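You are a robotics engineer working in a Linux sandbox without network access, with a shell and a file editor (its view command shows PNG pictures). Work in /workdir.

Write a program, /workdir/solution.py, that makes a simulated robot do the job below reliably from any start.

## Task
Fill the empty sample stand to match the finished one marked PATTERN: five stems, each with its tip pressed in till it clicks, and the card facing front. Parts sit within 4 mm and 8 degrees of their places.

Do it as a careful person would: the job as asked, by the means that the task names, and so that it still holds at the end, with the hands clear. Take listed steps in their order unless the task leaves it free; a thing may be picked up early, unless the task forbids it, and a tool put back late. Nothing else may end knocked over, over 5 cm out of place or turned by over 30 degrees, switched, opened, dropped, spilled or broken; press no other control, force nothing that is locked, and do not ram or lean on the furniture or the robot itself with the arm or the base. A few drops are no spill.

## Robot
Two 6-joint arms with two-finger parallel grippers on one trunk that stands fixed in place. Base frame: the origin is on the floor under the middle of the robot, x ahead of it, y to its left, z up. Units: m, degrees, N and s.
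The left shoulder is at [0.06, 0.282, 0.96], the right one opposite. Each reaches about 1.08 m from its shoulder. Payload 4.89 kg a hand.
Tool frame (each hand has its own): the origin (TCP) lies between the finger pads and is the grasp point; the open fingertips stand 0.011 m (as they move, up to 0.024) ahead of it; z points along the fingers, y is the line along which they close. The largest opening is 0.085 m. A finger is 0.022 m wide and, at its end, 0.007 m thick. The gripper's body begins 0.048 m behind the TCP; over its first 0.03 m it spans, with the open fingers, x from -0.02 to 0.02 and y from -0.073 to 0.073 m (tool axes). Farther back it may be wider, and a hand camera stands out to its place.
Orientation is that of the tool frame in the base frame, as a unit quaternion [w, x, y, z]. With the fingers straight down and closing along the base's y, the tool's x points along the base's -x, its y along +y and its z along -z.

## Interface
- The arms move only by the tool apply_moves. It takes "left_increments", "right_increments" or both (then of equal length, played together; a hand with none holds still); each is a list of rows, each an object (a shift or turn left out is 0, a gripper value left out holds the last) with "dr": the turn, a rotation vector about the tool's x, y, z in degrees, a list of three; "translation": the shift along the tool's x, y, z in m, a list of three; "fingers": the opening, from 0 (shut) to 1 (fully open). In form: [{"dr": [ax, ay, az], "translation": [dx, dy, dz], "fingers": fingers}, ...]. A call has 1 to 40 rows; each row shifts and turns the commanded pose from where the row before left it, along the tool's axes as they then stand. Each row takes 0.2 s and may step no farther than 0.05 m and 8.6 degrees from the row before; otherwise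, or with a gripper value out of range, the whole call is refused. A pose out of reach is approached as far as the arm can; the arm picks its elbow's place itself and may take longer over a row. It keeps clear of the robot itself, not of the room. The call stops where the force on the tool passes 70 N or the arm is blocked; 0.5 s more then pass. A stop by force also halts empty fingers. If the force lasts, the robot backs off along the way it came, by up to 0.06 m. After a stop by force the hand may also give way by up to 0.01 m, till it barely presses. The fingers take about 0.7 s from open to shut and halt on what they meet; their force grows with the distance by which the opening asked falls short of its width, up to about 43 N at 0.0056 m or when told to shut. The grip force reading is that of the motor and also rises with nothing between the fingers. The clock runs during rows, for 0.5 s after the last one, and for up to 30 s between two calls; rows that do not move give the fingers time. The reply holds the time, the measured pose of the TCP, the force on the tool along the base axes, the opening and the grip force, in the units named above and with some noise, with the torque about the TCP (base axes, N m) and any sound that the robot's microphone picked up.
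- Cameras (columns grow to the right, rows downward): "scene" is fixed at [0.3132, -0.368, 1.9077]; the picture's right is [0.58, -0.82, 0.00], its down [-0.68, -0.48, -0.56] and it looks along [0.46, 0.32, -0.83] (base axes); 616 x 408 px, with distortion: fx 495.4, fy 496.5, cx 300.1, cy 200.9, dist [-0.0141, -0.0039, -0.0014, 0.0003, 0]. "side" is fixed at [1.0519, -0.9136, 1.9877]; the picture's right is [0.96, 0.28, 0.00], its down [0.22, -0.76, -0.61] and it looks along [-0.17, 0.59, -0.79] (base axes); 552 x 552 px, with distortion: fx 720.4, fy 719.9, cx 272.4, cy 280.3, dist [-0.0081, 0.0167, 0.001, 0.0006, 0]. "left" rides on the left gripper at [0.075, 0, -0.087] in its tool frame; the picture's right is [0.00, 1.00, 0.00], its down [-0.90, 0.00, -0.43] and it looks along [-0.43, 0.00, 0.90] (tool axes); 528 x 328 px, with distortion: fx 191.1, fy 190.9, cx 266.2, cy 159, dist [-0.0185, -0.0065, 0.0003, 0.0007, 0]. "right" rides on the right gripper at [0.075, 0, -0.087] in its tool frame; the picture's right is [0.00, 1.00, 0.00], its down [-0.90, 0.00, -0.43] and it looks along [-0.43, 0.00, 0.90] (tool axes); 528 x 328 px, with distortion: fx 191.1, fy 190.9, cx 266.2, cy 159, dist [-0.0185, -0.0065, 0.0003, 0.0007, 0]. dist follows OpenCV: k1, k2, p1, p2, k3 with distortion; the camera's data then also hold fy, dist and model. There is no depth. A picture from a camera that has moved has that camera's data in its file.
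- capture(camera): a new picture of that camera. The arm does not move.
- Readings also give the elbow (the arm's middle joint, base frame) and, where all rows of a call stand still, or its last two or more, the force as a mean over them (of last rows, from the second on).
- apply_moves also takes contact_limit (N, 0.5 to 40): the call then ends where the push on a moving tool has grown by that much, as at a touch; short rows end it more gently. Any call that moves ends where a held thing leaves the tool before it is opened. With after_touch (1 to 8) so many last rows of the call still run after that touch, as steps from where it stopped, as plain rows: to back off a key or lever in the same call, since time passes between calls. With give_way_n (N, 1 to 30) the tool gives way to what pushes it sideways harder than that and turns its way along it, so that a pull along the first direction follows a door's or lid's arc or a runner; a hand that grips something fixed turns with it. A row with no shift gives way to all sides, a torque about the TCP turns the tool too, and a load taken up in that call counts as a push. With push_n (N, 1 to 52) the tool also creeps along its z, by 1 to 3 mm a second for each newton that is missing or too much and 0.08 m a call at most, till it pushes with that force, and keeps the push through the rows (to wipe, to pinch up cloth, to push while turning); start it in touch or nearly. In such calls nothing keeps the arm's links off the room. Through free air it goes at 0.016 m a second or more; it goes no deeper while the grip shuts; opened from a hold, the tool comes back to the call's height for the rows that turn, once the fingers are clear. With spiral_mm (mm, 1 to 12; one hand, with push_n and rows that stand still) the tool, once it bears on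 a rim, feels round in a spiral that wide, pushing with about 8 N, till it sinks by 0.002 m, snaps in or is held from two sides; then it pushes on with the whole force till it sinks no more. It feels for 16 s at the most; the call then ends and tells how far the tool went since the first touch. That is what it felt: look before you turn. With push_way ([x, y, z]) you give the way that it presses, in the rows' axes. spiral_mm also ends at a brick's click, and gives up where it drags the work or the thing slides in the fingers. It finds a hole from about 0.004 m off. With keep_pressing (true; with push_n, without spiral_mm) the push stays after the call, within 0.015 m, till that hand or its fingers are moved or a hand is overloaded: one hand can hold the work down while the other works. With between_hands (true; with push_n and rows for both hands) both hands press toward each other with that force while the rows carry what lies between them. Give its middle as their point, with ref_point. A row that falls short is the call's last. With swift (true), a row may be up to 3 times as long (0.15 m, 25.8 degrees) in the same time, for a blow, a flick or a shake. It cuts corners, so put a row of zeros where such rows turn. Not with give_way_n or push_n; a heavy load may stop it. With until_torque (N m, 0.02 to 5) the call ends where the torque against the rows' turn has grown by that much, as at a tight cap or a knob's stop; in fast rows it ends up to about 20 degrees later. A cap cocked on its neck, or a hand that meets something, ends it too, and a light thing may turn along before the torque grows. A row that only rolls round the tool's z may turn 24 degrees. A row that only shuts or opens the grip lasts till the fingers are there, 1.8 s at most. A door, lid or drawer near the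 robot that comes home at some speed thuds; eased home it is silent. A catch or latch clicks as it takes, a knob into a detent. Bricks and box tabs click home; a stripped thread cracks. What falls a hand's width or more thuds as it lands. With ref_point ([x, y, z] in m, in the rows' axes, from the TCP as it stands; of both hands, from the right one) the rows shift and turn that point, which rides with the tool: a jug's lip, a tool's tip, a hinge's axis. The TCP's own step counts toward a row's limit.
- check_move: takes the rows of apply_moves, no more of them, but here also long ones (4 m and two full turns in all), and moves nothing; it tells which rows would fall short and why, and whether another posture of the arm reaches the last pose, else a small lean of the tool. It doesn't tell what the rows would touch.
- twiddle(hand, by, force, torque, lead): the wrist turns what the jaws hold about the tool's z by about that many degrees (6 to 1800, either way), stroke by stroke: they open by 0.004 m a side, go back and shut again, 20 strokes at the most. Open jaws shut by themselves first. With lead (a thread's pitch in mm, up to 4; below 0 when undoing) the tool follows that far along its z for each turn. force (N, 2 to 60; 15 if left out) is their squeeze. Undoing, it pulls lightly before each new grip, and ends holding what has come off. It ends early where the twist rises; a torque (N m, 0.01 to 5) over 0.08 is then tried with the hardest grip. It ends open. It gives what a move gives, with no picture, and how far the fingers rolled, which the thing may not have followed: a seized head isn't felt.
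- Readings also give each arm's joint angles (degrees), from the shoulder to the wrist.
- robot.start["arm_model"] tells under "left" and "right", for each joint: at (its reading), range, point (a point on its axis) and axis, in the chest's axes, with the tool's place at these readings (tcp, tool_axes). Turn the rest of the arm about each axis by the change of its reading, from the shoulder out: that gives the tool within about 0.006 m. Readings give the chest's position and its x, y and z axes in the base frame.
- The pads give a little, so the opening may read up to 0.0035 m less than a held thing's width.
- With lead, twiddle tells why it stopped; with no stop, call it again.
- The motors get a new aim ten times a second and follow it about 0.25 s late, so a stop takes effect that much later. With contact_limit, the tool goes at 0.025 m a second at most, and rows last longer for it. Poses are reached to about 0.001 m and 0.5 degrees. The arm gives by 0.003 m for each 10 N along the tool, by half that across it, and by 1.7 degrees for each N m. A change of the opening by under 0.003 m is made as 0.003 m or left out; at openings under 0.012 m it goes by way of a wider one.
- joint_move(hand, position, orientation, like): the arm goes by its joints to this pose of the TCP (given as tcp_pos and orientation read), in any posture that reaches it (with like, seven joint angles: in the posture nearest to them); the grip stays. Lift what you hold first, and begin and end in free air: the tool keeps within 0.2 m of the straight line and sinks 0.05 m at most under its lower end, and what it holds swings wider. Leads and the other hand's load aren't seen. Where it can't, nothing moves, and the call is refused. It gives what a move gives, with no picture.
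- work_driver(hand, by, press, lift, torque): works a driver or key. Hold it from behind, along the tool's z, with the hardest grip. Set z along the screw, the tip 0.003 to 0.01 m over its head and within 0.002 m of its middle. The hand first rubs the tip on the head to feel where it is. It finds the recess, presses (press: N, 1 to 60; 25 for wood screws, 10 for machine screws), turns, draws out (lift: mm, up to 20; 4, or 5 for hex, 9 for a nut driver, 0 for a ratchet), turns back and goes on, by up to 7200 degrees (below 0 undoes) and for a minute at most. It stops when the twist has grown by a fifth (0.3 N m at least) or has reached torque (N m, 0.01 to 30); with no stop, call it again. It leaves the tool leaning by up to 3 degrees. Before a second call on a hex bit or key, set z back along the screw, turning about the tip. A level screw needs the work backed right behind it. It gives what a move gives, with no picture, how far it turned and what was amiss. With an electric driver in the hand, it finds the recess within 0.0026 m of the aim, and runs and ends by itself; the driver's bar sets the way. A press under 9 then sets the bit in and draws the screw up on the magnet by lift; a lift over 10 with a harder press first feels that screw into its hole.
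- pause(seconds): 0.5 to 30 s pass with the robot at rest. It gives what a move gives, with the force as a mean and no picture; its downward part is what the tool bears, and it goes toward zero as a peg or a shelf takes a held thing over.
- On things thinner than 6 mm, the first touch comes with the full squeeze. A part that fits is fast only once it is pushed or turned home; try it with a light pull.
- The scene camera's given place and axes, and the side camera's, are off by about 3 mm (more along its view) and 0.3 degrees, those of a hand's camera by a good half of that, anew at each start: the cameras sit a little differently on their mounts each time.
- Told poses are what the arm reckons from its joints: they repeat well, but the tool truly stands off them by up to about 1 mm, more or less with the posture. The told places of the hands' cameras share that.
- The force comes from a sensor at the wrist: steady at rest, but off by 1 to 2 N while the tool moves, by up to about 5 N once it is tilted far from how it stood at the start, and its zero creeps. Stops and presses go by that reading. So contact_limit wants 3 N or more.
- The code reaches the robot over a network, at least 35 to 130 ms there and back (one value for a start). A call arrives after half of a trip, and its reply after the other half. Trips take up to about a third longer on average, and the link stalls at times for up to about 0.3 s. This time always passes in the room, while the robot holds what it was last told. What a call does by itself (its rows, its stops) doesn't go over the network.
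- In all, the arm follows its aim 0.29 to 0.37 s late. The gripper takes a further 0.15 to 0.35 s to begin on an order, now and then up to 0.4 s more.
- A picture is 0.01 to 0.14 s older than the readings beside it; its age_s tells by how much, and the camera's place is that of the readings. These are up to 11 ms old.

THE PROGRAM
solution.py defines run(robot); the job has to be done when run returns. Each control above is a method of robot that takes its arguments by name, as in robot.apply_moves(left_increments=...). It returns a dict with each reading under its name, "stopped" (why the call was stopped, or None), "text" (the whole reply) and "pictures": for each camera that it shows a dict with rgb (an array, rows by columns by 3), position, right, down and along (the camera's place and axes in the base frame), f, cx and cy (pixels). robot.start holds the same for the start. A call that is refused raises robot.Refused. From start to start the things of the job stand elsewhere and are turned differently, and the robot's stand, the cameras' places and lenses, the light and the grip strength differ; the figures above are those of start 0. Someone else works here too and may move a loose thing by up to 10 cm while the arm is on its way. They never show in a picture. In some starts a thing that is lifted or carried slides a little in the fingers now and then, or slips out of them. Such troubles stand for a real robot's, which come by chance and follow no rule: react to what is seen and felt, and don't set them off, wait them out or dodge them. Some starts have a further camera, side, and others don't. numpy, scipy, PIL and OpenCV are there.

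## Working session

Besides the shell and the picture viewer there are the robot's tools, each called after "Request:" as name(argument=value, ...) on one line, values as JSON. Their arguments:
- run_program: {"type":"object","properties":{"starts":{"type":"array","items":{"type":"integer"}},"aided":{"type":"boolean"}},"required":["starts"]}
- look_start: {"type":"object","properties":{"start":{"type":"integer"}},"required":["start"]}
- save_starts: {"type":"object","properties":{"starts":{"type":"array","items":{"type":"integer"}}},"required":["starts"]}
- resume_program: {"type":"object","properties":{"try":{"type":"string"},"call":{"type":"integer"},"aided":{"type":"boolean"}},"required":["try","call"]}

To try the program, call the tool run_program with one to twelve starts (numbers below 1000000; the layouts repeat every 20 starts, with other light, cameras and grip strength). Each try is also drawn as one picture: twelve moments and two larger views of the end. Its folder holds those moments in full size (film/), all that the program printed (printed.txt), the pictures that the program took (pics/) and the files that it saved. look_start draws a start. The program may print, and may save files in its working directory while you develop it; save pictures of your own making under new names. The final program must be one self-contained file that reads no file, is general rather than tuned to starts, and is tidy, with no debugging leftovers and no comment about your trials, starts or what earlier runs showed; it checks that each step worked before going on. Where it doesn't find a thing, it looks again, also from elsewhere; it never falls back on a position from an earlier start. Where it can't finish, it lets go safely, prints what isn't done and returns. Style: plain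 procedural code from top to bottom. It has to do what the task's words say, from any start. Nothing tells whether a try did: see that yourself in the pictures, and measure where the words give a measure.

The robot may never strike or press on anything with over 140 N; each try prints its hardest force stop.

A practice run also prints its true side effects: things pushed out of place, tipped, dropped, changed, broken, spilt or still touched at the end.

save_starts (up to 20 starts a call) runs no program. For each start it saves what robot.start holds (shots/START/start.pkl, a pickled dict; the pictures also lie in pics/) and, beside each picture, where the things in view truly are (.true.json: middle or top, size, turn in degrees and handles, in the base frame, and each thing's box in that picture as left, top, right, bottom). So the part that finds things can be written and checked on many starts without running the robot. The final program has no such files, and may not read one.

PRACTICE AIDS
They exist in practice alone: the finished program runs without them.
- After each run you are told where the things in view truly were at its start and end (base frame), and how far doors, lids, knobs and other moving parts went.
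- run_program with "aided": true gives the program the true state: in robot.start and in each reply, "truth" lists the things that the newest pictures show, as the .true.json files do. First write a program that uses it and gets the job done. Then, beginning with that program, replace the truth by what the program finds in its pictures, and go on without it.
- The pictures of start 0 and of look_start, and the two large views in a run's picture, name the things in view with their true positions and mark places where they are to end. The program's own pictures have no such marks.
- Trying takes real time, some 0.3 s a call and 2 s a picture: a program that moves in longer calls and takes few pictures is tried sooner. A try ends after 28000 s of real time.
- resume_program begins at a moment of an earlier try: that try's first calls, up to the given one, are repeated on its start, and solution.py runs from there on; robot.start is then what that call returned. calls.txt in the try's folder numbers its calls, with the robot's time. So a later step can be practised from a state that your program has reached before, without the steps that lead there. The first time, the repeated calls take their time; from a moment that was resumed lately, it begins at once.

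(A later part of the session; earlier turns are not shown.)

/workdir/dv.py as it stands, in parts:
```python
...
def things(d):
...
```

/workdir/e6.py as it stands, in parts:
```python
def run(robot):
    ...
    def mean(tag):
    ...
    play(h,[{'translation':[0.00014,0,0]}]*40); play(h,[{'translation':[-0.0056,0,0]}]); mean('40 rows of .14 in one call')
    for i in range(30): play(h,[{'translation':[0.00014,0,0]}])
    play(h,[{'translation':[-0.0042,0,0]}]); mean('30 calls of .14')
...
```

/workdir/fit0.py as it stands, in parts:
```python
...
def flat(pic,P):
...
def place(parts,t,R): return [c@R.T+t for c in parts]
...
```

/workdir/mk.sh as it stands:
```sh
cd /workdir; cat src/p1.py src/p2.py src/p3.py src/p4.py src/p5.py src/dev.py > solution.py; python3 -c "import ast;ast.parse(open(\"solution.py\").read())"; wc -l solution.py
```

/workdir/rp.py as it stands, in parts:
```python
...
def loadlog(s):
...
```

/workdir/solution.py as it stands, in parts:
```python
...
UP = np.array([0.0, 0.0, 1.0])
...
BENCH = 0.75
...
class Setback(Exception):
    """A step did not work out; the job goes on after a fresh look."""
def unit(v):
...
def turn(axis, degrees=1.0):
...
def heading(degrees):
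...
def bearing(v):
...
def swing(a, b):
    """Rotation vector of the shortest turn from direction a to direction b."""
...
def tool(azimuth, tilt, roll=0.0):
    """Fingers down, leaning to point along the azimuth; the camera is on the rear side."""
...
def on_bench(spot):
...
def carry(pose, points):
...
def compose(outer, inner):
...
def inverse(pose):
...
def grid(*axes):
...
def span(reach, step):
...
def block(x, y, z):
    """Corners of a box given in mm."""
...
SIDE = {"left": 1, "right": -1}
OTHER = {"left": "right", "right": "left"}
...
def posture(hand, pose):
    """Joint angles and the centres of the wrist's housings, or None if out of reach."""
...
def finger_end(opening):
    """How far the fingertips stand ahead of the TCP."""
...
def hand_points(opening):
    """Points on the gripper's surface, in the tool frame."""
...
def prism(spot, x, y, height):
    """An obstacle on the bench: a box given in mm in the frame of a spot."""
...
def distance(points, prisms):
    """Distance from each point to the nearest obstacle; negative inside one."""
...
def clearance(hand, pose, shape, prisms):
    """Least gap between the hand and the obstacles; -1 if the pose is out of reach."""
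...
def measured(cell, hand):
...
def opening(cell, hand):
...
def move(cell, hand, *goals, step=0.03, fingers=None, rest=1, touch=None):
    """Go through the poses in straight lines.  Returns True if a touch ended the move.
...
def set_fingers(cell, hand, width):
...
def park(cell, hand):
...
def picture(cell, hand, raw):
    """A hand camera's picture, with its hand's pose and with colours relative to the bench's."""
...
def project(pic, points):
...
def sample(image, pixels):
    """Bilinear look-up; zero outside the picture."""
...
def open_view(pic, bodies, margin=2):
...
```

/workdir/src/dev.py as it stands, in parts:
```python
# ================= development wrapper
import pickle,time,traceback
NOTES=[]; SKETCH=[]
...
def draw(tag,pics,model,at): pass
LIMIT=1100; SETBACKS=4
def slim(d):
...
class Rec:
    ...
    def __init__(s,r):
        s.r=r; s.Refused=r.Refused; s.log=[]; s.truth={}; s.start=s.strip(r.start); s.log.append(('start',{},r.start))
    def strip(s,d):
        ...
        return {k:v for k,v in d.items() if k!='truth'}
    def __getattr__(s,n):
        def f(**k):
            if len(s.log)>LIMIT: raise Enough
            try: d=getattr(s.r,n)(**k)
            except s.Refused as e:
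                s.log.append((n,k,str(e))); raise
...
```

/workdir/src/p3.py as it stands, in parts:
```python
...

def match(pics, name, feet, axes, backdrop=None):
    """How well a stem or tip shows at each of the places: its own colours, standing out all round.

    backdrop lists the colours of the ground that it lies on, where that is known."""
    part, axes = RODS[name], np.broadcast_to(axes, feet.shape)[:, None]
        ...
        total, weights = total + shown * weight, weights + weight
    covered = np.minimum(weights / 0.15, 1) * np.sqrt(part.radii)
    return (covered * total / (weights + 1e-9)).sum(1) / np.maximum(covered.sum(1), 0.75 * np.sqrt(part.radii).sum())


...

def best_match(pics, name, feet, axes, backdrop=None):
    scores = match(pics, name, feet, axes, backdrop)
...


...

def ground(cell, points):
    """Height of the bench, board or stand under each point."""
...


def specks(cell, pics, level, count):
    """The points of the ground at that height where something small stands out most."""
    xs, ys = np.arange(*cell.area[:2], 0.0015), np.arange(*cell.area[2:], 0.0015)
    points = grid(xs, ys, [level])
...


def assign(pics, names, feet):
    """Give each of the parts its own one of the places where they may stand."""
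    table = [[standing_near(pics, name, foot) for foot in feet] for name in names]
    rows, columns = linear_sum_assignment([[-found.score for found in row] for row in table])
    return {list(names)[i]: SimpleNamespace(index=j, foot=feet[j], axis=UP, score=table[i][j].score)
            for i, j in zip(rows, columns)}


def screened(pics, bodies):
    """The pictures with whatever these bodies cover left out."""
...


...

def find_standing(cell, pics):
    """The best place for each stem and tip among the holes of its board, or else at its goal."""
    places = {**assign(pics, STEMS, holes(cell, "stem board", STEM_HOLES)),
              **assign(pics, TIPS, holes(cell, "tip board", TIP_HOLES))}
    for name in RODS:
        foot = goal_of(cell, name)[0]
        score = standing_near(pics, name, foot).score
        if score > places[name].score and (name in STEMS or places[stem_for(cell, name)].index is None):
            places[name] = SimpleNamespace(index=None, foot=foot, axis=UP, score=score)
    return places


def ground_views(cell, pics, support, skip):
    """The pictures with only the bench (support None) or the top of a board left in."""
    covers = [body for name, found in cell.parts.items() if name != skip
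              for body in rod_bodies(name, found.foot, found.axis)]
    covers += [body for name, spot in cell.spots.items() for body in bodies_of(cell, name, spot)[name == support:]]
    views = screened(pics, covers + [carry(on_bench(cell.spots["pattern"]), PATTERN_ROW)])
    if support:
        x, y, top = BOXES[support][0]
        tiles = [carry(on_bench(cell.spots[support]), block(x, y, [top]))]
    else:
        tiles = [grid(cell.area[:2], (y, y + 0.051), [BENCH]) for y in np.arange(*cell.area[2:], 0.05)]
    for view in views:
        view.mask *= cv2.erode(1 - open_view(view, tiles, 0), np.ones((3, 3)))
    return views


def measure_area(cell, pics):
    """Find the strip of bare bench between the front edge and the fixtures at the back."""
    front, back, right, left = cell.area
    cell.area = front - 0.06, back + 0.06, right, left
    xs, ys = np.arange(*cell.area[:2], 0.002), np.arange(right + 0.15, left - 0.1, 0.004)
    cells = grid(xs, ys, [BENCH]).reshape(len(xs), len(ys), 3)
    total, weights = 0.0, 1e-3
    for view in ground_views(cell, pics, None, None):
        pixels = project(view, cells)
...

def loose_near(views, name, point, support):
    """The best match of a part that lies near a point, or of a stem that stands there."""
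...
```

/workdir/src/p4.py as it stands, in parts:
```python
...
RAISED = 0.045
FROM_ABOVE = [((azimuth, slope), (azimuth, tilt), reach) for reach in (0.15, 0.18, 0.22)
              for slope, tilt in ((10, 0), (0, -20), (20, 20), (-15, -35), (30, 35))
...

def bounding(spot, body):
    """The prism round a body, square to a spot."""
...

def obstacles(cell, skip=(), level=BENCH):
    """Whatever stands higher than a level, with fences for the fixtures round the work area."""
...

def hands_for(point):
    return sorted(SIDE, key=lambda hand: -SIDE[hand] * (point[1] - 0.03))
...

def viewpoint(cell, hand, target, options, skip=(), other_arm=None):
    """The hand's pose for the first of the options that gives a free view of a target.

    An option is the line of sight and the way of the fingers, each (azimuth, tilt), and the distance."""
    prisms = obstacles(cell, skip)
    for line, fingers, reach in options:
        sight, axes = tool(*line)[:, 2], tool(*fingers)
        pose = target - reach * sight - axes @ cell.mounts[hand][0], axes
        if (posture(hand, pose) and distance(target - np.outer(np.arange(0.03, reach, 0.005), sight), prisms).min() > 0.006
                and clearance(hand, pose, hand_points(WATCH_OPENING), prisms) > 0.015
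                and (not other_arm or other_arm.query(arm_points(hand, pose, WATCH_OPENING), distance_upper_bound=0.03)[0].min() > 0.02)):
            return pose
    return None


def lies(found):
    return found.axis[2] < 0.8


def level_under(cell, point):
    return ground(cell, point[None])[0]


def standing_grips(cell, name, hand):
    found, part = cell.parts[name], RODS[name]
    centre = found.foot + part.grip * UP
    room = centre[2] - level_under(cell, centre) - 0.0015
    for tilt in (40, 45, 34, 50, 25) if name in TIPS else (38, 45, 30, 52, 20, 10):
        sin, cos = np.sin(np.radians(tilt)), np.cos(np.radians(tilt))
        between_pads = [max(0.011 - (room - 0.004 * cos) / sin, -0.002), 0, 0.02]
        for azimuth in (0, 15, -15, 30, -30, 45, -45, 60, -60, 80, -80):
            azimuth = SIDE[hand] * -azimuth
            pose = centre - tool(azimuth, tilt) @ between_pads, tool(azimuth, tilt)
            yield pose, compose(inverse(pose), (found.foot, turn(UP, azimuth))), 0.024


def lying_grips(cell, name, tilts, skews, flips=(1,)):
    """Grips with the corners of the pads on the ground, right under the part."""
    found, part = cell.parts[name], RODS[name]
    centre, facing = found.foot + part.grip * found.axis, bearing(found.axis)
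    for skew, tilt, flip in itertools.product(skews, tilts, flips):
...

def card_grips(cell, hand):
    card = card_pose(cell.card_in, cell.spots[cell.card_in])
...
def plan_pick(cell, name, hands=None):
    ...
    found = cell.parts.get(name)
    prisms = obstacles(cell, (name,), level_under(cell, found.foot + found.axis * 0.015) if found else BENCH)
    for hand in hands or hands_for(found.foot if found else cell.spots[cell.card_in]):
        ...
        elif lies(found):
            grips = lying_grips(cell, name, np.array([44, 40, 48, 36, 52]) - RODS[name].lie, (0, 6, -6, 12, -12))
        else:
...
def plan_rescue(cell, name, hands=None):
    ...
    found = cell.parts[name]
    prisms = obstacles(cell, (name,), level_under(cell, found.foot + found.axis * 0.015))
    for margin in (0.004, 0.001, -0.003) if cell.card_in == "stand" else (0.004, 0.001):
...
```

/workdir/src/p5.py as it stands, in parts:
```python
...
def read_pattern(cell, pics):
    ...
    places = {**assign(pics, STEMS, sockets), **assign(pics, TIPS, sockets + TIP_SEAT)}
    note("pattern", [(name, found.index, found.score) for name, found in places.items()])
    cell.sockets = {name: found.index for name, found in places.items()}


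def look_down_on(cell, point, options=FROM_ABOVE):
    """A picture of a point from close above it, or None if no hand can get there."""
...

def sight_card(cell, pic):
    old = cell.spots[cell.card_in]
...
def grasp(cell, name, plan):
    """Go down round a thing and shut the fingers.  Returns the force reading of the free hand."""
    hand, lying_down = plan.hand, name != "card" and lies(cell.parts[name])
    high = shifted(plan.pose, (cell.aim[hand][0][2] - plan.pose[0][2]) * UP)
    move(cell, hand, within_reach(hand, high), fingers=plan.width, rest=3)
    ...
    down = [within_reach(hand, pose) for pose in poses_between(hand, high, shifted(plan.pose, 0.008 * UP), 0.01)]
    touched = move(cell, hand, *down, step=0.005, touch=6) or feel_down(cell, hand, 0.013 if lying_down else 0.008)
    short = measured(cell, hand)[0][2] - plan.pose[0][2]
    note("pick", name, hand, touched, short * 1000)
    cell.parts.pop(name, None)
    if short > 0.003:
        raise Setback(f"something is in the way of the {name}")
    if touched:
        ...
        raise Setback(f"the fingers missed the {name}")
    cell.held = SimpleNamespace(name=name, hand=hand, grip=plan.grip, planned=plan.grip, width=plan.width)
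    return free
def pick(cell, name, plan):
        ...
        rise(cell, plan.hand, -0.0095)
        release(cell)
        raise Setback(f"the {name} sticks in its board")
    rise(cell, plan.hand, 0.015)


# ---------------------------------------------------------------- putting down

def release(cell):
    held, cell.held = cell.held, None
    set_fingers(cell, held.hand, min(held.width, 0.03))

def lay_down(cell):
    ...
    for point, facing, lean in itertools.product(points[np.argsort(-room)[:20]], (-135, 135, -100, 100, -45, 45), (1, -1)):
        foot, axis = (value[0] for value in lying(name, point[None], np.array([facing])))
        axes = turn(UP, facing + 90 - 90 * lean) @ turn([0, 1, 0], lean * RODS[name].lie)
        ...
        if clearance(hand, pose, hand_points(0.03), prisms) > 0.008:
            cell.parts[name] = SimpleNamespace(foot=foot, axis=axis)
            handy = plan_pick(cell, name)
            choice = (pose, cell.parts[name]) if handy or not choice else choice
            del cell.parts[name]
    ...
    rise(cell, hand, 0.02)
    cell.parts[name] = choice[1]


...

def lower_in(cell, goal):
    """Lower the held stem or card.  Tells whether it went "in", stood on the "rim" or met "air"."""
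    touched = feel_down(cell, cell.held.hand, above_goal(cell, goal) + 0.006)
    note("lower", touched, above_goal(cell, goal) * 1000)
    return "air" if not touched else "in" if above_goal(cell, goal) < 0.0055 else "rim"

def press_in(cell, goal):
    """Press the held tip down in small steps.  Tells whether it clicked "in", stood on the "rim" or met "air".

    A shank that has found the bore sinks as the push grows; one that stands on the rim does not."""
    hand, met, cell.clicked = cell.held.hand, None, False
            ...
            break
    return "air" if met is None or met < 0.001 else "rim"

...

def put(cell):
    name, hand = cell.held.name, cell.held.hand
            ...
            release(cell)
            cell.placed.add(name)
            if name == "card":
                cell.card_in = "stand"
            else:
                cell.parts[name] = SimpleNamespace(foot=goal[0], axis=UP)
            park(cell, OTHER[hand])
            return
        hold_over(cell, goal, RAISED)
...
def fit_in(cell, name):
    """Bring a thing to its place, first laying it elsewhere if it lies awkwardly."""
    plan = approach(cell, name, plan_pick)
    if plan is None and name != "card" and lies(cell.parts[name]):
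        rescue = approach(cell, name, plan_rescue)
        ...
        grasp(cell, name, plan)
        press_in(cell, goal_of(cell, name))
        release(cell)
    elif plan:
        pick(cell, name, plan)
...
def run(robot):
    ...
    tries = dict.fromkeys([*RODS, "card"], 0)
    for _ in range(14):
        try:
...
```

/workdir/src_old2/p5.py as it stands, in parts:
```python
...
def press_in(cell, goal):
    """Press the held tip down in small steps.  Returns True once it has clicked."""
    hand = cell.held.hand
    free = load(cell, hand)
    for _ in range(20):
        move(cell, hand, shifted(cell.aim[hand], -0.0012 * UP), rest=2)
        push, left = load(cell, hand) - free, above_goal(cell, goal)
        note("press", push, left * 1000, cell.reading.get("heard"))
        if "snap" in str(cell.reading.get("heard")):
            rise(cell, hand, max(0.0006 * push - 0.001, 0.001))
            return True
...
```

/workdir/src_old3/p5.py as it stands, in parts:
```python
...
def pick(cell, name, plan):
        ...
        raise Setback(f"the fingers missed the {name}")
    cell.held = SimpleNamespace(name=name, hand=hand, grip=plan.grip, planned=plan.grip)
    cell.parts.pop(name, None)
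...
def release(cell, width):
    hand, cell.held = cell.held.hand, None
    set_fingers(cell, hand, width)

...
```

```bash
cd /workdir; cp -r src src_old4; cat > ed1.py <<'E'
import re
def sub(f,a,b,new):
    s=open(f).read(); i=s.index(a); j=s.index(b,i) if b else len(s); open(f,'w').write(s[:i]+new+s[j:])
def rep(f,a,b):
    s=open(f).read(); assert s.count(a)==1,(f,a,s.count(a)); open(f,'w').write(s.replace(a,b))
E
cat > e7.py <<'E'
from ed1 import *
f='src/p3.py'
rep(f,'''def match(pics, name, feet, axes, backdrop=None):
    """How well a stem or tip shows at each of the places: its own colours, standing out all round.

    backdrop lists the colours of the ground that it lies on, where that is known."""''','''def place(foot, axis=UP, score=1.0):
    """Where a stem or tip is; "loose" marks one that stands in no hole."""
    return SimpleNamespace(foot=foot, axis=axis, score=score, loose=False)


def middle_of(name, found):
    return found.foot + found.axis * RODS[name].length / 2


def lean_of(found):
    return np.degrees(np.arccos(np.clip(found.axis[2], -1, 1)))


def direction(headings, leans):
    headings, leans = np.radians(np.broadcast_arrays(headings, leans))
    return np.stack([np.cos(headings) * np.sin(leans), np.sin(headings) * np.sin(leans), np.cos(leans)], -1)


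def match(pics, name, feet, axes, backdrop=None, above=0.0):
    """How well a stem or tip shows at each of the places: its own colours, standing out all round.

    backdrop lists the colours of the ground that it lies on, where that is known.  Only what is
    more than "above" from its foot counts."""''')
rep(f,'''    covered = np.minimum(weights / 0.15, 1) * np.sqrt(part.radii)
    return (covered * total / (weights + 1e-9)).sum(1) / np.maximum(covered.sum(1), 0.75 * np.sqrt(part.radii).sum())''','''    shares = np.sqrt(part.radii) * (part.heights > above)
    covered = np.minimum(weights / 0.15, 1) * shares
    return (covered * total / (weights + 1e-9)).sum(1) / np.maximum(covered.sum(1), 0.75 * shares.sum())''')
sub(f,'def best_match(','def ground(','''def best_match(pics, name, feet, axes, backdrop=None, above=0.0):
    scores = match(pics, name, feet, axes, backdrop, above)
    best = scores.argmax()
    return place(feet[best], np.broadcast_to(axes, feet.shape)[best], scores[best])


def standing_near(pics, name, foot, reach=0.003, backdrop=None, above=0.0):
    steps = span(reach, 0.0015)
    return best_match(pics, name, foot + grid(steps, steps, [0]), UP, backdrop, above)


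def lying(name, points, headings):
    """Feet and axes of a part that lies flat with its middle over these points of the ground."""
    part, axes = RODS[name], direction(headings, RODS[name].lie)
    return points + part.rest * UP - axes * [1, 1, 0] * part.length / 2, axes


def lying_near(pics, name, point, backdrop):
    """The best place for a lying part round a point, searched coarsely and then finely."""
    facing = 0.0
    for along, step, turns in ((0.3 * RODS[name].length, 0.005, span(180, 15)), (0.004, 0.002, span(12, 6))):
        a, b, angles = grid(span(along, step), span(0.003, step / 2), facing + turns).T
        points = point + a[:, None] * direction(angles, 90) + b[:, None] * direction(angles + 90, 90)
        found = best_match(pics, name, *lying(name, points, angles), backdrop)
        facing, point = bearing(found.axis), np.r_[middle_of(name, found)[:2], point[2]]
    return found


def hunt(pics, name, middle, facing):
    """The best place for a part in any attitude, given how it shows in the first picture.

    A sweep along that picture's line of sight is followed by a random search that closes in."""
    half, random = RODS[name].length / 2, np.random.default_rng(0)
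    nearer, along, leans = grid(np.arange(-0.021, 0.04, 0.003), span(0.35 * half, 0.35 * half), span(60, 15) + 60).T
    middles = middle + np.outer(nearer, unit(pics[0].eye - middle)) + np.outer(along, heading(facing))
    axes = direction(facing, leans)
    for spread in (1, 1, 0.7, 0.5, 0.35, 0.25):
        parents = np.argsort(-match(pics, name, middles - half * axes, axes))[np.arange(300) % 20]
        noise = spread * random.normal(size=(2, 300, 3)) * (np.arange(300) >= 20)[:, None]
        middles, axes = middles[parents] + 0.0025 * noise[0], axes[parents] + 0.15 * noise[1]
        axes /= np.linalg.norm(axes, axis=1, keepdims=True)
    return best_match(pics, name, middles - half * axes, axes)


def settle(pics, name, found):
    """Fit a loose part closely to the edges.  With only one picture, its height and lean are kept.

    The result's "sharp" tells how well its outline meets edges."""
    free = len(pics) > 1

    def placed(numbers):
        axis = direction(*numbers[3:])
        return numbers[:3] - axis * RODS[name].length / 2, axis

    middle, facing = middle_of(name, found), bearing(found.axis)
    across, turns = (0.001, span(4, 4)) if free else (0.006, span(12, 4))
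    shifts = grid(span(0.009, 0.001), span(across, 0.001), [0])
    shifts = shifts @ [found.axis if free else heading(facing), heading(facing + 90), UP]
    trials = [np.r_[middle, facing + angle, lean_of(found)] for angle in turns]
    scores = [edge_scores(pics, rod_bodies(name, foot, axis), shifts) + match(pics, name, foot + shifts, axis)
              for foot, axis in map(placed, trials)]
    i, j = np.unravel_index(np.argmax(scores), np.shape(scores))
    numbers, support = fit(pics, lambda n, _: rod_bodies(name, *placed(n)), trials[i] + np.r_[shifts[j], 0, 0],
                           (0.001, 0.001, 0.002 if free else 1e-6, 3, 5 if free else 0.01), (2, 1.5, 1.5))
    foot, axis = placed(numbers)
    found = place(foot, axis, match(pics, name, foot[None], axis)[0])
    found.loose, found.sharp = True, edge_scores(pics, rod_bodies(name, foot, axis), np.zeros((1, 3)))[0] + support / 4
    return found


def at_rest(cell, name, found):
    """The place, set exactly upright or exactly flat on the ground if it is nearly so."""
    middle = middle_of(name, found)
    foot, axis = lying(name, np.r_[middle[:2], level_under(cell, middle)], bearing(found.axis))
    if lean_of(found) < 8:
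        found.foot, found.axis = middle - UP * RODS[name].length / 2, UP
    elif abs(lean_of(found) - RODS[name].lie) < 12 and abs(middle_of(name, place(foot, axis)) - middle)[2] < 0.003:
        found.foot, found.axis = foot, axis
    return found


''')
rep(f,'''def specks(''','''def level_under(cell, point):
    return ground(cell, point[None])[0]


def specks(''')
sub(f,'def assign(','def screened(','''def assign(pics, names, feet):
    """Give each of the parts its own one of the places where they may stand: {name: (index, score)}."""
    table = np.array([[standing_near(pics, name, foot).score for foot in feet] for name in names])
    return {list(names)[i]: (j, table[i, j]) for i, j in zip(*linear_sum_assignment(-table))}


''')
sub(f,'def find_standing(','def measure_area(','''def find_standing(cell, pics):
    """The best place for each stem and tip: at its goal if it was put there, else in a hole of its board."""
    places = {}
    for names, feet in ((STEMS, holes(cell, "stem board", STEM_HOLES)), (TIPS, holes(cell, "tip board", TIP_HOLES))):
        for name, (index, score) in assign(pics, [name for name in names if name not in cell.placed], feet).items():
            places[name] = place(feet[index], UP, score)
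    for name in cell.placed & set(RODS):
        foot = goal_of(cell, name)[0]
        places[name] = place(foot, UP, standing_near(pics, name, foot, above=0.022 * (name in STEMS)).score)
    return places


def known_parts(cell):
    """Bodies that cover the parts already found, and the pattern's."""
    bodies = [body for name, found in cell.parts.items() for body in rod_bodies(name, found.foot, found.axis)]
    return bodies + [carry(on_bench(cell.spots["pattern"]), PATTERN_ROW)]


def ground_views(cell, pics, support, area):
    """The pictures with only an area of the bench (support None) or the top of a board left in."""
    covers = [body for name, spot in cell.spots.items() for body in bodies_of(cell, name, spot)[name == support:]]
    views = screened(pics, covers + known_parts(cell))
    if support:
        x, y, top = BOXES[support][0]
        tiles = [carry(on_bench(cell.spots[support]), block(x, y, [top]))]
    else:
        tiles = [grid(area[:2], (y, y + 0.051), [BENCH]) for y in np.arange(*area[2:], 0.05)]
    for view in views:
        view.mask *= cv2.erode(1 - open_view(view, tiles, 0), np.ones((3, 3)))
    return views


''')
rep(f,'''    table = np.array([[standing_near(pics, name, foot).score for foot in feet] for name in names])
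''','''    table = np.reshape([standing_near(pics, name, foot).score for name in names for foot in feet], (-1, len(feet)))
''')
rep(f,'''    cell.area = front - 0.06, back + 0.06, right, left
    xs, ys = np.arange(*cell.area[:2], 0.002), np.arange(right + 0.15, left - 0.1, 0.004)''','''    wider = front - 0.06, back + 0.06, right, left
    xs, ys = np.arange(*wider[:2], 0.002), np.arange(right + 0.15, left - 0.1, 0.004)''')
rep(f,'ground_views(cell, pics, None, None)','ground_views(cell, pics, None, wider)')
rep(f,'def specks(cell, pics, level, count):','def specks(cell, pics, area, level, count):')
rep(f,'xs, ys = np.arange(*cell.area[:2], 0.0015), np.arange(*cell.area[2:], 0.0015)','xs, ys = np.arange(*area[:2], 0.0015), np.arange(*area[2:], 0.0015)')
sub(f,'def loose_near(',None,'''def loose_near(views, name, point, backdrop=None):
    """The best match of a part that lies near a point of the ground, or stands there."""
    return max(lying_near(views, name, point, backdrop), standing_near(views, name, point, 0.009, backdrop),
               key=lambda found: found.score)


def loose_candidates(cell, pics, names, area):
    """Places (score, name, point of the ground) where the parts may be, the likeliest first."""
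    candidates = []
    for support, backdrop in BACKDROPS.items():
        views = ground_views(cell, pics, support, area)
        level = BENCH + BOXES[support][0][2] / 1000 if support else BENCH
        for point in specks(cell, views, area, level, 4 if support else 30):
            near = sorted(views, key=lambda view: -nearness(view, point) * sample(view.mask, project(view, point)))
            for name in names:
                found = loose_near(near[:3], name, point, backdrop)
                candidates.append((found.score, name, np.r_[middle_of(name, found)[:2], level]))
    return sorted(candidates, key=lambda candidate: -candidate[0])


def card_shows(pics, pose):
    """How well the dark band along the top of the card's front shows, if the card stands in this pose."""
    points = carry(pose, block([-1], span(88, 4), (76, 79, 82)))
    total, weights = 0.0, 1e-3
    for pic in pics:
        pixels, square = project(pic, points), (points - pic.eye) @ pose[1][:, 0]
        weight = (sample(pic.mask, pixels) > 0.99) * nearness(pic, points) * np.maximum(square, 0) ** 2
        total, weights = total + weight * likeness(sample(pic.image, pixels), MAROON, tint=0.03), weights + weight
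    return float(np.mean(total / weights))
''')

f='src/p4.py'
sub(f,'FROM_ABOVE =','def bounding','''

''')
sub(f,'def obstacles(','def hands_for','''def standing_things(cell, skip=()):
    """Prisms round the stands, the boards, the cards and the parts."""
    prisms = [prism(cell.spots["pattern"], (-23, -5), (-93, 93), 98)]
    for name, spot in cell.spots.items():
        count = 3 if name == "pattern" or "card" not in skip else 2
        prisms += [bounding(spot, body) for body in bodies_of(cell, name, spot)[:count]]
    for name, found in cell.parts.items():
        if name not in skip:
            prisms += [bounding((*found.foot[:2], bearing(found.axis)), body)
                       for body in rod_bodies(name, found.foot, found.axis)]
    return prisms


def obstacles(cell, skip=(), level=BENCH):
    """Whatever stands higher than a level, with fences for the fixtures round the work area.

    The rear fence makes room for a skipped part that lies beyond it."""
    front, back, right, left = cell.area
    back = max([back] + [middle_of(name, cell.parts[name])[0] + 0.025 for name in skip if name in cell.parts])
    fences = [prism((back, 0, 0), (0, 500), (-900, 900), 50), prism((back, 0, 0), (35, 500), (-900, 900), 110),
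              prism((front, left, 0), (0, 500), (60, 500), 50), prism((front, right, 0), (0, 500), (-500, -60), 50)]
    return [box for box in fences + standing_things(cell, skip) if box[-1] > level + 0.002]


''')
sub(f,'def viewpoint(','def card_grips','''def viewpoint(cell, hand, target, options, skip=(), other_arm=None):
    """The hand's pose for the first of the options that gives a free view of a target.

    An option is the line of sight and the way of the fingers, each (azimuth, tilt), and the distance."""
    prisms, screens = obstacles(cell, skip), standing_things(cell, skip)
    for line, fingers, reach in options:
        sight, axes, away = tool(*line)[:, 2], tool(*fingers), np.arange(0.008, reach, 0.004)
        pose = target - reach * sight - axes @ cell.mounts[hand][0], axes
        if not posture(hand, pose):
            continue
        if (distance(target - np.outer(away, sight), screens) < np.minimum(away / 5, 0.006)).any():
            continue
        if clearance(hand, pose, hand_points(WATCH_OPENING), prisms) < 0.015:
            continue
        if other_arm and other_arm.query(arm_points(hand, pose, WATCH_OPENING), 1, 0, 2, 0.03)[0].min() < 0.02:
            continue
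        return pose
    return None


def close_views(lines, reaches=(0.15, 0.18, 0.22)):
    """Options for viewpoint along these lines of sight, such that the fingers don't hide the target."""
    ways = [(azimuth, tilt) for azimuth in (0, 45, -45, 90, -90) for tilt in (0, 20, -20, 35, -35, 50)]
    for reach, line, fingers in itertools.product(reaches, lines, ways):
        x, y, z = tool(*line)[:, 2] @ tool(*fingers)
        if -0.45 * z < x < 0.1 * z and abs(y) < 0.7 * z:
            yield line, fingers, reach


def lies(found):
    return found.axis[2] < 0.8


def floor_for(cell, name):
    """The height down to which the fingers may go round a part: the ground, or a little under one that leans."""
    found = cell.parts[name]
    centre = found.foot + RODS[name].grip * found.axis
    return max(level_under(cell, centre), centre[2] - 0.009 if lies(found) else BENCH)


def standing_grips(cell, name, hand):
    """Slanting grips, as deep as the room over the ground allows."""
    found, part = cell.parts[name], RODS[name]
    centre, lean = found.foot + part.grip * found.axis, turn(swing(UP, found.axis))
    room = centre[2] - floor_for(cell, name) - 0.0015
    for tilt in (40, 45, 34, 50, 25) if name in TIPS else (38, 45, 30, 52, 20, 10):
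        sin, cos = np.sin(np.radians(tilt)), np.cos(np.radians(tilt))
        deep = np.clip((room - 0.011 * sin) / cos, 0.004, 0.007)
        between_pads = [max(0.011 - (room - deep * cos) / sin, -0.002), 0, 0.024 - deep]
        for azimuth in -SIDE[hand] * np.array([0, 15, -15, 30, -30, 45, -45, 60, -60, 80, -80]):
            axes = lean @ tool(azimuth, tilt)
            pose = centre - axes @ between_pads, axes
            yield pose, compose(inverse(pose), (found.foot, lean @ turn(UP, azimuth))), 0.024


def lying_grips(cell, name, tilts, skews, flips=(1,)):
    """Grips with the corners of the pads right under the part, on the ground if it lies flat."""
    found, part = cell.parts[name], RODS[name]
    for skew, tilt, flip in itertools.product(skews, tilts, flips):
        centre, width = found.foot + part.grip * found.axis, 0.022
        if abs(skew) > 20:
            centre, width = middle_of(name, found), round(width + part.length * abs(np.sin(np.radians(skew))), 3)
        azimuth = bearing(found.axis) + 90 - 90 * flip
        corner = [0.011 * np.clip(flip * tilt / 10, -1, 1), 0, finger_end(width)]
        floor = np.r_[centre[:2], floor_for(cell, name) + 0.001]
        pose, square = ((floor - axes @ corner, axes)
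                        for axes in (tool(azimuth + skew, flip * tilt), tool(azimuth, flip * tilt)))
        attitude = turn(UP, azimuth) @ turn([0, 1, 0], flip * lean_of(found))
        yield pose, compose(inverse(square), (found.foot, attitude)), width


''')
rep(f,'''    prisms = obstacles(cell, (name,), level_under(cell, found.foot + found.axis * 0.015) if found else BENCH)''','''    prisms = obstacles(cell, (name,), floor_for(cell, name) if found else BENCH)''')
rep(f,'''- RODS[name].lie, (0, 6''','''- lean_of(found), (0, 6''')
rep(f,'''level_under(cell, found.foot + found.axis * 0.015))''','''floor_for(cell, name))''')

f='src/p5.py'
rep(f,'''[(name, found.index, found.score) for name, found in places.items()])
    cell.sockets = {name: found.index for name, found in places.items()}''','''[(name[:3], *found) for name, found in places.items()])
    cell.sockets = {name: index for name, (index, _) in places.items()}''')
sub(f,'def look_down_on(','def sight_card(','''def look_at(cell, target, options, hands=None):
    """A picture of a point from close by, or None if no free hand can get a view of it."""
    options = list(options)
    for hand in hands or hands_for(target):
        pose = None if holds(cell, hand) else viewpoint(cell, hand, target, options)
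        if pose:
            return look_from(cell, hand, pose, WATCH_OPENING)
    return None


def lost(cell):
    """The parts whose places are not known.  A tip that is pressed in goes with its stem."""
    return [name for name in RODS if name not in cell.parts and not (cell.held and cell.held.name == name)
            and not (name in cell.pressed and stem_for(cell, name) not in cell.placed)]


def inspect(cell, point):
    """Look at a point from above and from aside.  If a lost part is there, note its place."""
    lines = [(0, 5), (0, -10), (0, 20)] + [(azimuth, 20) for azimuth in (90, -90, 180)] + [(0, 35)]
    first = look_at(cell, point + 0.008 * UP, close_views(lines))
    if first is None:
        return
    views = screened([first], known_parts(cell))
    guesses = {name: loose_near(views, name, point) for name in lost(cell)}
    names = sorted(guesses, key=lambda name: -guesses[name].score)[:2]
    note("inspect", point, [(name[:3], guesses[name].score) for name in names])
    best = guesses[names[0]]
    if best.score < 0.15:
        return
    middle = middle_of(names[0], best)
    lines = [(bearing(best.axis) + off, slope) for slope in (30, 42) for off in (90, -90, 55, -55, 125, -125, 0, 180)]
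    lines = [line for line in lines if tool(*line)[:, 2] @ unit(middle - first.eye) < 0.93]
    second = look_at(cell, middle + 0.003 * UP, close_views(lines), (first.hand, OTHER[first.hand]))
    if second is None:
        return
    views = screened([first, second], known_parts(cell))
    fits = [(name, settle(views, name, hunt(views, name, middle_of(name, guess), bearing(guess.axis) + flip)))
            for name in names for guess in [guesses[name]] if guess.score > 0.6 * best.score for flip in (0, 180)]
    name, found = max(fits, key=lambda entry: entry[1].sharp + entry[1].score / 2)
    note("fits", [(key[:3], fitted.sharp, fitted.score) for key, fitted in fits], name, middle_of(name, found), found.axis)
    draw("fit", views, lambda pic: rod_bodies(name, found.foot, found.axis), found.foot)
    if found.sharp > 0.6 and found.score > SEEN:
        cell.parts[name] = at_rest(cell, name, found)
        take_stock(cell)


def search(cell, pics):
    """Look closely at the likeliest places for the lost parts, taking more pictures and widening the search."""
    front, back, right, left = cell.area
    checked = []
    for xs, beyond in (((), 0), ((back - 0.025,), 0), ((front + 0.07, back - 0.13), 0.08)):
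        if not lost(cell):
            return
        for point in grid(xs, np.arange(right + 0.08, left - 0.1, 0.16), [BENCH + 0.02]).reshape(-1, 3):
            pic = look_at(cell, point, close_views([(0, 5), (0, -10), (0, 20)], [0.2]))
            pics += [pic] if pic else []
        chances = dict.fromkeys(lost(cell), 3)
        area = front, back + beyond, right - beyond, left + beyond
        for score, name, point in loose_candidates(cell, pics, lost(cell), area):
            fresh = all(np.linalg.norm(point - other) > 0.015 for other in checked)
            if fresh and score > 0.08 and chances[name] and name not in cell.parts:
                note("candidate", name, score, point)
                chances[name] -= 1
                checked.append(point)
                inspect(cell, point)


def at_goal(cell, name):
    found = cell.parts[name]
    return found.axis[2] == 1 and np.linalg.norm(found.foot - goal_of(cell, name)[0]) < 0.005


def take_stock(cell):
    cell.placed = {name for name in cell.parts if at_goal(cell, name) and (name in STEMS or name in cell.pressed)}
    for name in cell.placed:
        cell.parts[name].loose = False


def survey(cell):
    """Look over the bench: where the stands, boards and parts are, and what is in place."""
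    if not cell.spots:
        first_look(cell)
    pics = overview(cell)
    update_spots(cell, pics)
    if not cell.sockets:
        measure_area(cell, pics)
        read_pattern(cell, pics)
    note("card", [card_shows(pics, card_pose(name, cell.spots[name])) for name in ("tip board", "stand")])
    cell.parts = {name: found for name, found in cell.parts.items() if found.loose}
    standing = find_standing(cell, pics)
    note("standing", [(name[:3], found.score) for name, found in standing.items()])
    cell.parts.update({name: standing[name] for name in lost(cell) if standing[name].score > SEEN})
    take_stock(cell)
    for name in RODS:
        foot = goal_of(cell, name)[0]
        if name in lost(cell) and (name in STEMS or stem_for(cell, name) in cell.placed):
            if name in cell.pressed or standing_near(pics, name, foot).score > 0.12:
                inspect(cell, foot + 0.011 * UP)
    search(cell, pics)


# ---------------------------------------------------------------- picking up

def sight_part(cell, pic, name):
    """Measure a part's place in a picture taken from close over it.  Returns how far it was off."""
    old = cell.parts.pop(name)
    if old.axis[2] < 1:
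        found = settle([pic], name, old)
        seen = found.sharp > 0.55 and found.score > 0.15
    else:
        steps = grid(span(0.004, 0.001), span(0.006, 0.0005), [0])
        shifts = steps @ turn(UP, bearing(old.foot - pic.eye)).T
        scores = match([pic], name, old.foot + shifts, UP)
        edges = edge_scores([pic], rod_bodies(name, old.foot, UP), shifts)
        best = np.argmax(scores + edges - abs(steps) @ [80, 15, 0])
        found = place(old.foot + shifts[best], UP, scores[best])
        seen = found.score > SEEN
    note("sight", name, found.score, getattr(found, "sharp", 0), (found.foot - old.foot) * 1000)
    draw("sight", [pic], lambda pic: rod_bodies(name, found.foot, found.axis), found.foot)
    if not seen:
        raise Setback(f"the {name} is no longer where it was")
    cell.parts[name] = found
    return np.linalg.norm(found.foot - old.foot) + 0.02 * np.linalg.norm(found.axis - old.axis)


''')
rep(f,'''    hand, lying_down = plan.hand, name != "card" and lies(cell.parts[name])
''','''    hand, lowest = plan.hand, carry(plan.pose, hand_points(plan.width))[:, 2].min()
    grounded = name != "card" and lies(cell.parts[name]) and lowest < level_under(cell, plan.pose[0]) + 0.003
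''')
rep(f,'0.013 if lying_down else','0.013 if grounded else')
rep(f,'planned=plan.grip, width=plan.width)','planned=plan.grip)')
rep(f,'''    held, cell.held = cell.held, None
    set_fingers(cell, held.hand, min(held.width, 0.03))''','''    hand, cell.held = cell.held.hand, None
    set_fingers(cell, hand, max(opening(cell, hand) + 0.012, 0.022))''')
rep(f,'''        foot, axis = (value[0] for value in lying(name, point[None], np.array([facing])))''','''        foot, axis = lying(name, point, facing)''')
rep(f,'''            cell.parts[name] = SimpleNamespace(foot=foot, axis=axis)
            handy = plan_pick(cell, name)
            choice = (pose, cell.parts[name]) if handy or not choice else choice''','''            cell.parts[name] = place(foot, axis)
            handy = plan_pick(cell, name)
            choice = (pose, point) if handy or not choice else choice''')
rep(f,'''    cell.parts[name] = choice[1]
''','''    inspect(cell, choice[1])
''')
rep(f,'''    touched = feel_down(cell, cell.held.hand, above_goal(cell, goal) + 0.006)
    note("lower", touched, above_goal(cell, goal) * 1000)
''','''    hand = cell.held.hand
    touched = feel_down(cell, hand, above_goal(cell, goal) + 0.006)
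    note("lower", touched, above_goal(cell, goal) * 1000)
    if touched and cell.held.name in STEMS and above_goal(cell, goal) > 0.0055:
        before = measured(cell, hand)[0]
        feel_round(cell, hand)
        note("spiral", cell.reading["stopped"], above_goal(cell, goal) * 1000, (measured(cell, hand)[0] - before) * 1000)
''')
rep(f,'''def lower_in(''','''def feel_round(cell, hand):
    """Let the held thing feel round for its hole under a light push."""
    cell.reading = cell.robot.apply_moves(**{hand + "_increments": [{}, {}]}, push_n=5, spiral_mm=4,
                                          push_way=(-UP @ cell.aim[hand][1]).tolist())
    cell.aim[hand] = measured(cell, hand)
    move(cell, hand)


def lower_in(''')
rep(f,'''Tells whether it clicked "in", stood on the "rim" or met "air".

    A shank that has found the bore sinks as the push grows; one that stands on the rim does not."""''','''Tells whether it went "in", stood on the "rim" or met "air".

    A shank that has found the bore sinks as the push grows; one that stands on the rim does not.
    Only a tip that has clicked counts as pressed."""''')
rep(f,'''    return "air" if met is None or met < 0.001 else "rim"''','''    if met is None or met < 0.001:
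        return "air"
    return "in" if met - left > 0.0025 else "rim"''')
rep(f,'''            cell.placed.add(name)
            if name == "card":
                cell.card_in = "stand"
            else:
                cell.parts[name] = SimpleNamespace(foot=goal[0], axis=UP)
            park(cell, OTHER[hand])
''','''            if name in TIPS and name not in cell.pressed:
                raise Setback(f"the {name} has not clicked")
            cell.placed.add(name)
            if name == "card":
                cell.card_in = "stand"
            else:
                cell.parts[name] = place(goal[0])
            park(cell, OTHER[hand])
''')
rep(f,'''            plan = approach(cell, name, plan_pick)
    if plan and''','''            plan = approach(cell, name, plan_pick) if name in cell.parts else None
    if plan and''')
rep(f,'range(14)','range(30)')
E
python3 e7.py && sh mk.sh && python3 -c "import solution" && grep -n "level_under\|FROM_ABOVE\|\.index" solution.py | head -20
```

```text
1742 solution.py
781:    foot, axis = lying(name, np.r_[middle[:2], level_under(cell, middle)], bearing(found.axis))
798:def level_under(cell, point):
998:    return max(level_under(cell, centre), centre[2] - 0.009 if lies(found) else BENCH)
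1357:    grounded = name != "card" and lies(cell.parts[name]) and lowest < level_under(cell, plan.pose[0]) + 0.003
```

```bash
cd /workdir; cat > e8.py <<'E'
from ed1 import *
f='src/p5.py'
rep(f,'lines = [(0, 5), (0, -10), (0, 20)] + [(azimuth, 20) for azimuth in (90, -90, 180)] + [(0, 35)]','lines = [(0, 15), (0, -12), (90, 15), (-90, 15), (0, 0), (0, 30), (45, 30), (-45, 30)]')
rep(f,'''    cell.parts.pop(name, None)
''','''    cell.parts.pop(name, None)
    cell.pressed.discard(name)
''')
rep(f,'''            release(cell)
            if name in TIPS and name not in cell.pressed:
                raise Setback(f"the {name} has not clicked")
            cell.placed.add(name)
            if name == "card":
                cell.card_in = "stand"
            else:
                cell.parts[name] = place(goal[0])
            park(cell, OTHER[hand])
''','''            leave_in(cell, goal)
            park(cell, OTHER[hand])
''')
rep(f,'''def put(cell):''','''def leave_in(cell, goal):
    """Let go of the held thing at its goal."""
    name = cell.held.name
    release(cell)
    if name == "card":
        cell.card_in = "stand"
    elif name in STEMS or name in cell.pressed:
        cell.parts[name] = place(goal[0])
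        cell.placed.add(name)
    else:
        raise Setback(f"the {name} has not clicked")


def put(cell):''')
rep(f,'''        press_in(cell, goal_of(cell, name))
        release(cell)
''','''        press_in(cell, goal_of(cell, name))
        leave_in(cell, goal_of(cell, name))
''')
rep('src/p3.py','for name in cell.placed & set(RODS):','for name in cell.placed:')
f='src/dev.py'
rep(f,'LIMIT=1100; SETBACKS=4','LIMIT=800; SETBACKS=12; DROP=0.5; CARDDROP=0')
rep(f,'''            try: d=getattr(s.r,n)(**k)
''','''            try: d=s.call(n,k)
''')
rep(f,'''    def __getattr__(s,n):''','''    def call(s,n,k):
        if type(s.r).__name__=='Fake' or n!='apply_moves' or not(DROP or CARDDROP): return getattr(s.r,n)(**k)
        held=sys._getframe(2).f_locals['cell'].held; key=[a for a in k if a.endswith('increments')][0]
        if held is not s.held:
            s.held=held; s.wait=-1
            if held and s.rng.random()<(CARDDROP if held.name=='card' else DROP)*0.5**s.dropped.count(held.name): s.wait=s.rng.choice([1,2,2,2,2,3,4,5])
        if held and key.startswith(held.hand) and len(k)==1 and not any('fingers' in r for r in k[key]):
            s.wait-=1
            if s.wait==-1:
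                s.dropped.append(held.name); note('INJECT',held.name); m=s.rng.integers(1,len(k[key])+1)
                d=s.r.apply_moves(**{key:k[key][:m]+[{'fingers':0.3}]+[{}]*(2 if m<36 else 0)} if m<40 else {key:[{'fingers':0.3}]})
                d=s.r.apply_moves(**{key:[{'fingers':0},{}]}); return {**d,'stopped':'injected'}
        return s.r.apply_moves(**k)
    def __getattr__(s,n):''')
rep(f,'s.log=[]; s.truth={};','s.log=[]; s.truth={}; s.held=None; s.dropped=[]; s.rng=np.random.default_rng(int(r.start["pictures"]["left"]["rgb"].sum()));')
rep(f,'import pickle,','import sys,pickle,')
E
python3 e8.py && sh mk.sh && cat > t26.py <<'E'
# offline smoke test of the new finder on logged pictures (close look + hover of the same part)
from pv import *
import time
L=loadlog('149')
cell=SimpleNamespace(area=(0.62,0.85,-0.45,0.45),spots={},parts={},card_in='tip board',reading=L[0][2],mounts={},lens_shift={h:np.zeros(3) for h in SIDE},white={h:np.float32([200]*3) for h in SIDE},held=None)
for h in SIDE:
    pose=measured(cell,h); raw=L[0][2]['pictures'][h]; cell.mounts[h]=local(pose,raw['position']),np.array([raw['right'],raw['down'],raw['along']])@pose[1]
P={}
for i,(n,k,r) in enumerate(L[:270]):
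    if n=='capture':
        P[i]=picture(cell,k['camera'],r['pictures'][k['camera']])
        if len(P) in (2,4): calibrate(cell,k['camera'],list(P.values())[-2:])
    else: cell.reading=r
T={}
for j in range(260): T.update(things(L[j][2]))
c=np.array(T['green sample stem']['centre']); print(T['green sample stem'])
near=sorted([(np.linalg.norm(p.eye-c),i) for i,p in P.items() if i>223]); print(near[:6])
for a,b in ((near[0][1],near[2][1]),(near[1][1],near[3][1])):
    v=[P[a],P[b]]; print(v[0].eye,v[1].eye); t=time.time()
    g=loose_near(v[:1],'green stem',np.r_[c[:2],0.7695]); print(g)
    for flip in (0,180):
        h=hunt(v,'green stem',middle_of('green stem',g),bearing(g.axis)+flip); f=settle(v,'green stem',h)
        print(h.score,f.score,f.sharp,middle_of('green stem',f),lean_of(f),time.time()-t)
E
python3 t26.py
```

```text
1762 solution.py
{'name': 'green sample stem', 'centre': [0.74, -0.091, 0.782], 'size': [0.018, 0.018, 0.054], 'yaw': -74.0, 'tilt': 63, 'foot_top_z': [0.759, 0.806]}
[(np.float64(0.11154618320688074), 245), (np.float64(0.13406529384203628), 265), (np.float64(0.134147558315033), 243), (np.float64(0.1837118436156704), 267), (np.float64(0.24714172529170916), 259), (np.float64(0.24811681954502646), 237)]
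[ 0.684 -0.168  0.841] [ 0.748 -0.1    0.916]
namespace(foot=array([ 0.766, -0.103,  0.779]), axis=array([-0.809,  0.587, -0.035]), score=np.float64(0.26256838100740987), loose=False)
0.5568654511052393 0.4787290381338805 0.7155021750307703 [ 0.739 -0.09   0.784] 63.82087871160382 0.1509239673614502
0.33660165793516494 0.34396638631464527 0.33863572758071275 [ 0.77  -0.096  0.774] 110.4564844398536 0.2729170322418213
[ 0.748 -0.101  0.915] [ 0.608 -0.045  0.902]
namespace(foot=array([ 0.767, -0.094,  0.779]), axis=array([-0.987,  0.156, -0.035]), score=np.float64(0.7365914275690387), loose=False)
0.7799402728658857 0.7463444288576228 0.553025345684904 [ 0.739 -0.091  0.79 ] 71.02334990745955 0.1390986442565918
0.7733706546609338 0.5943876547992619 0.5198566541075706 [ 0.725 -0.088  0.798] 124.51155487429823 0.27040553092956543
```

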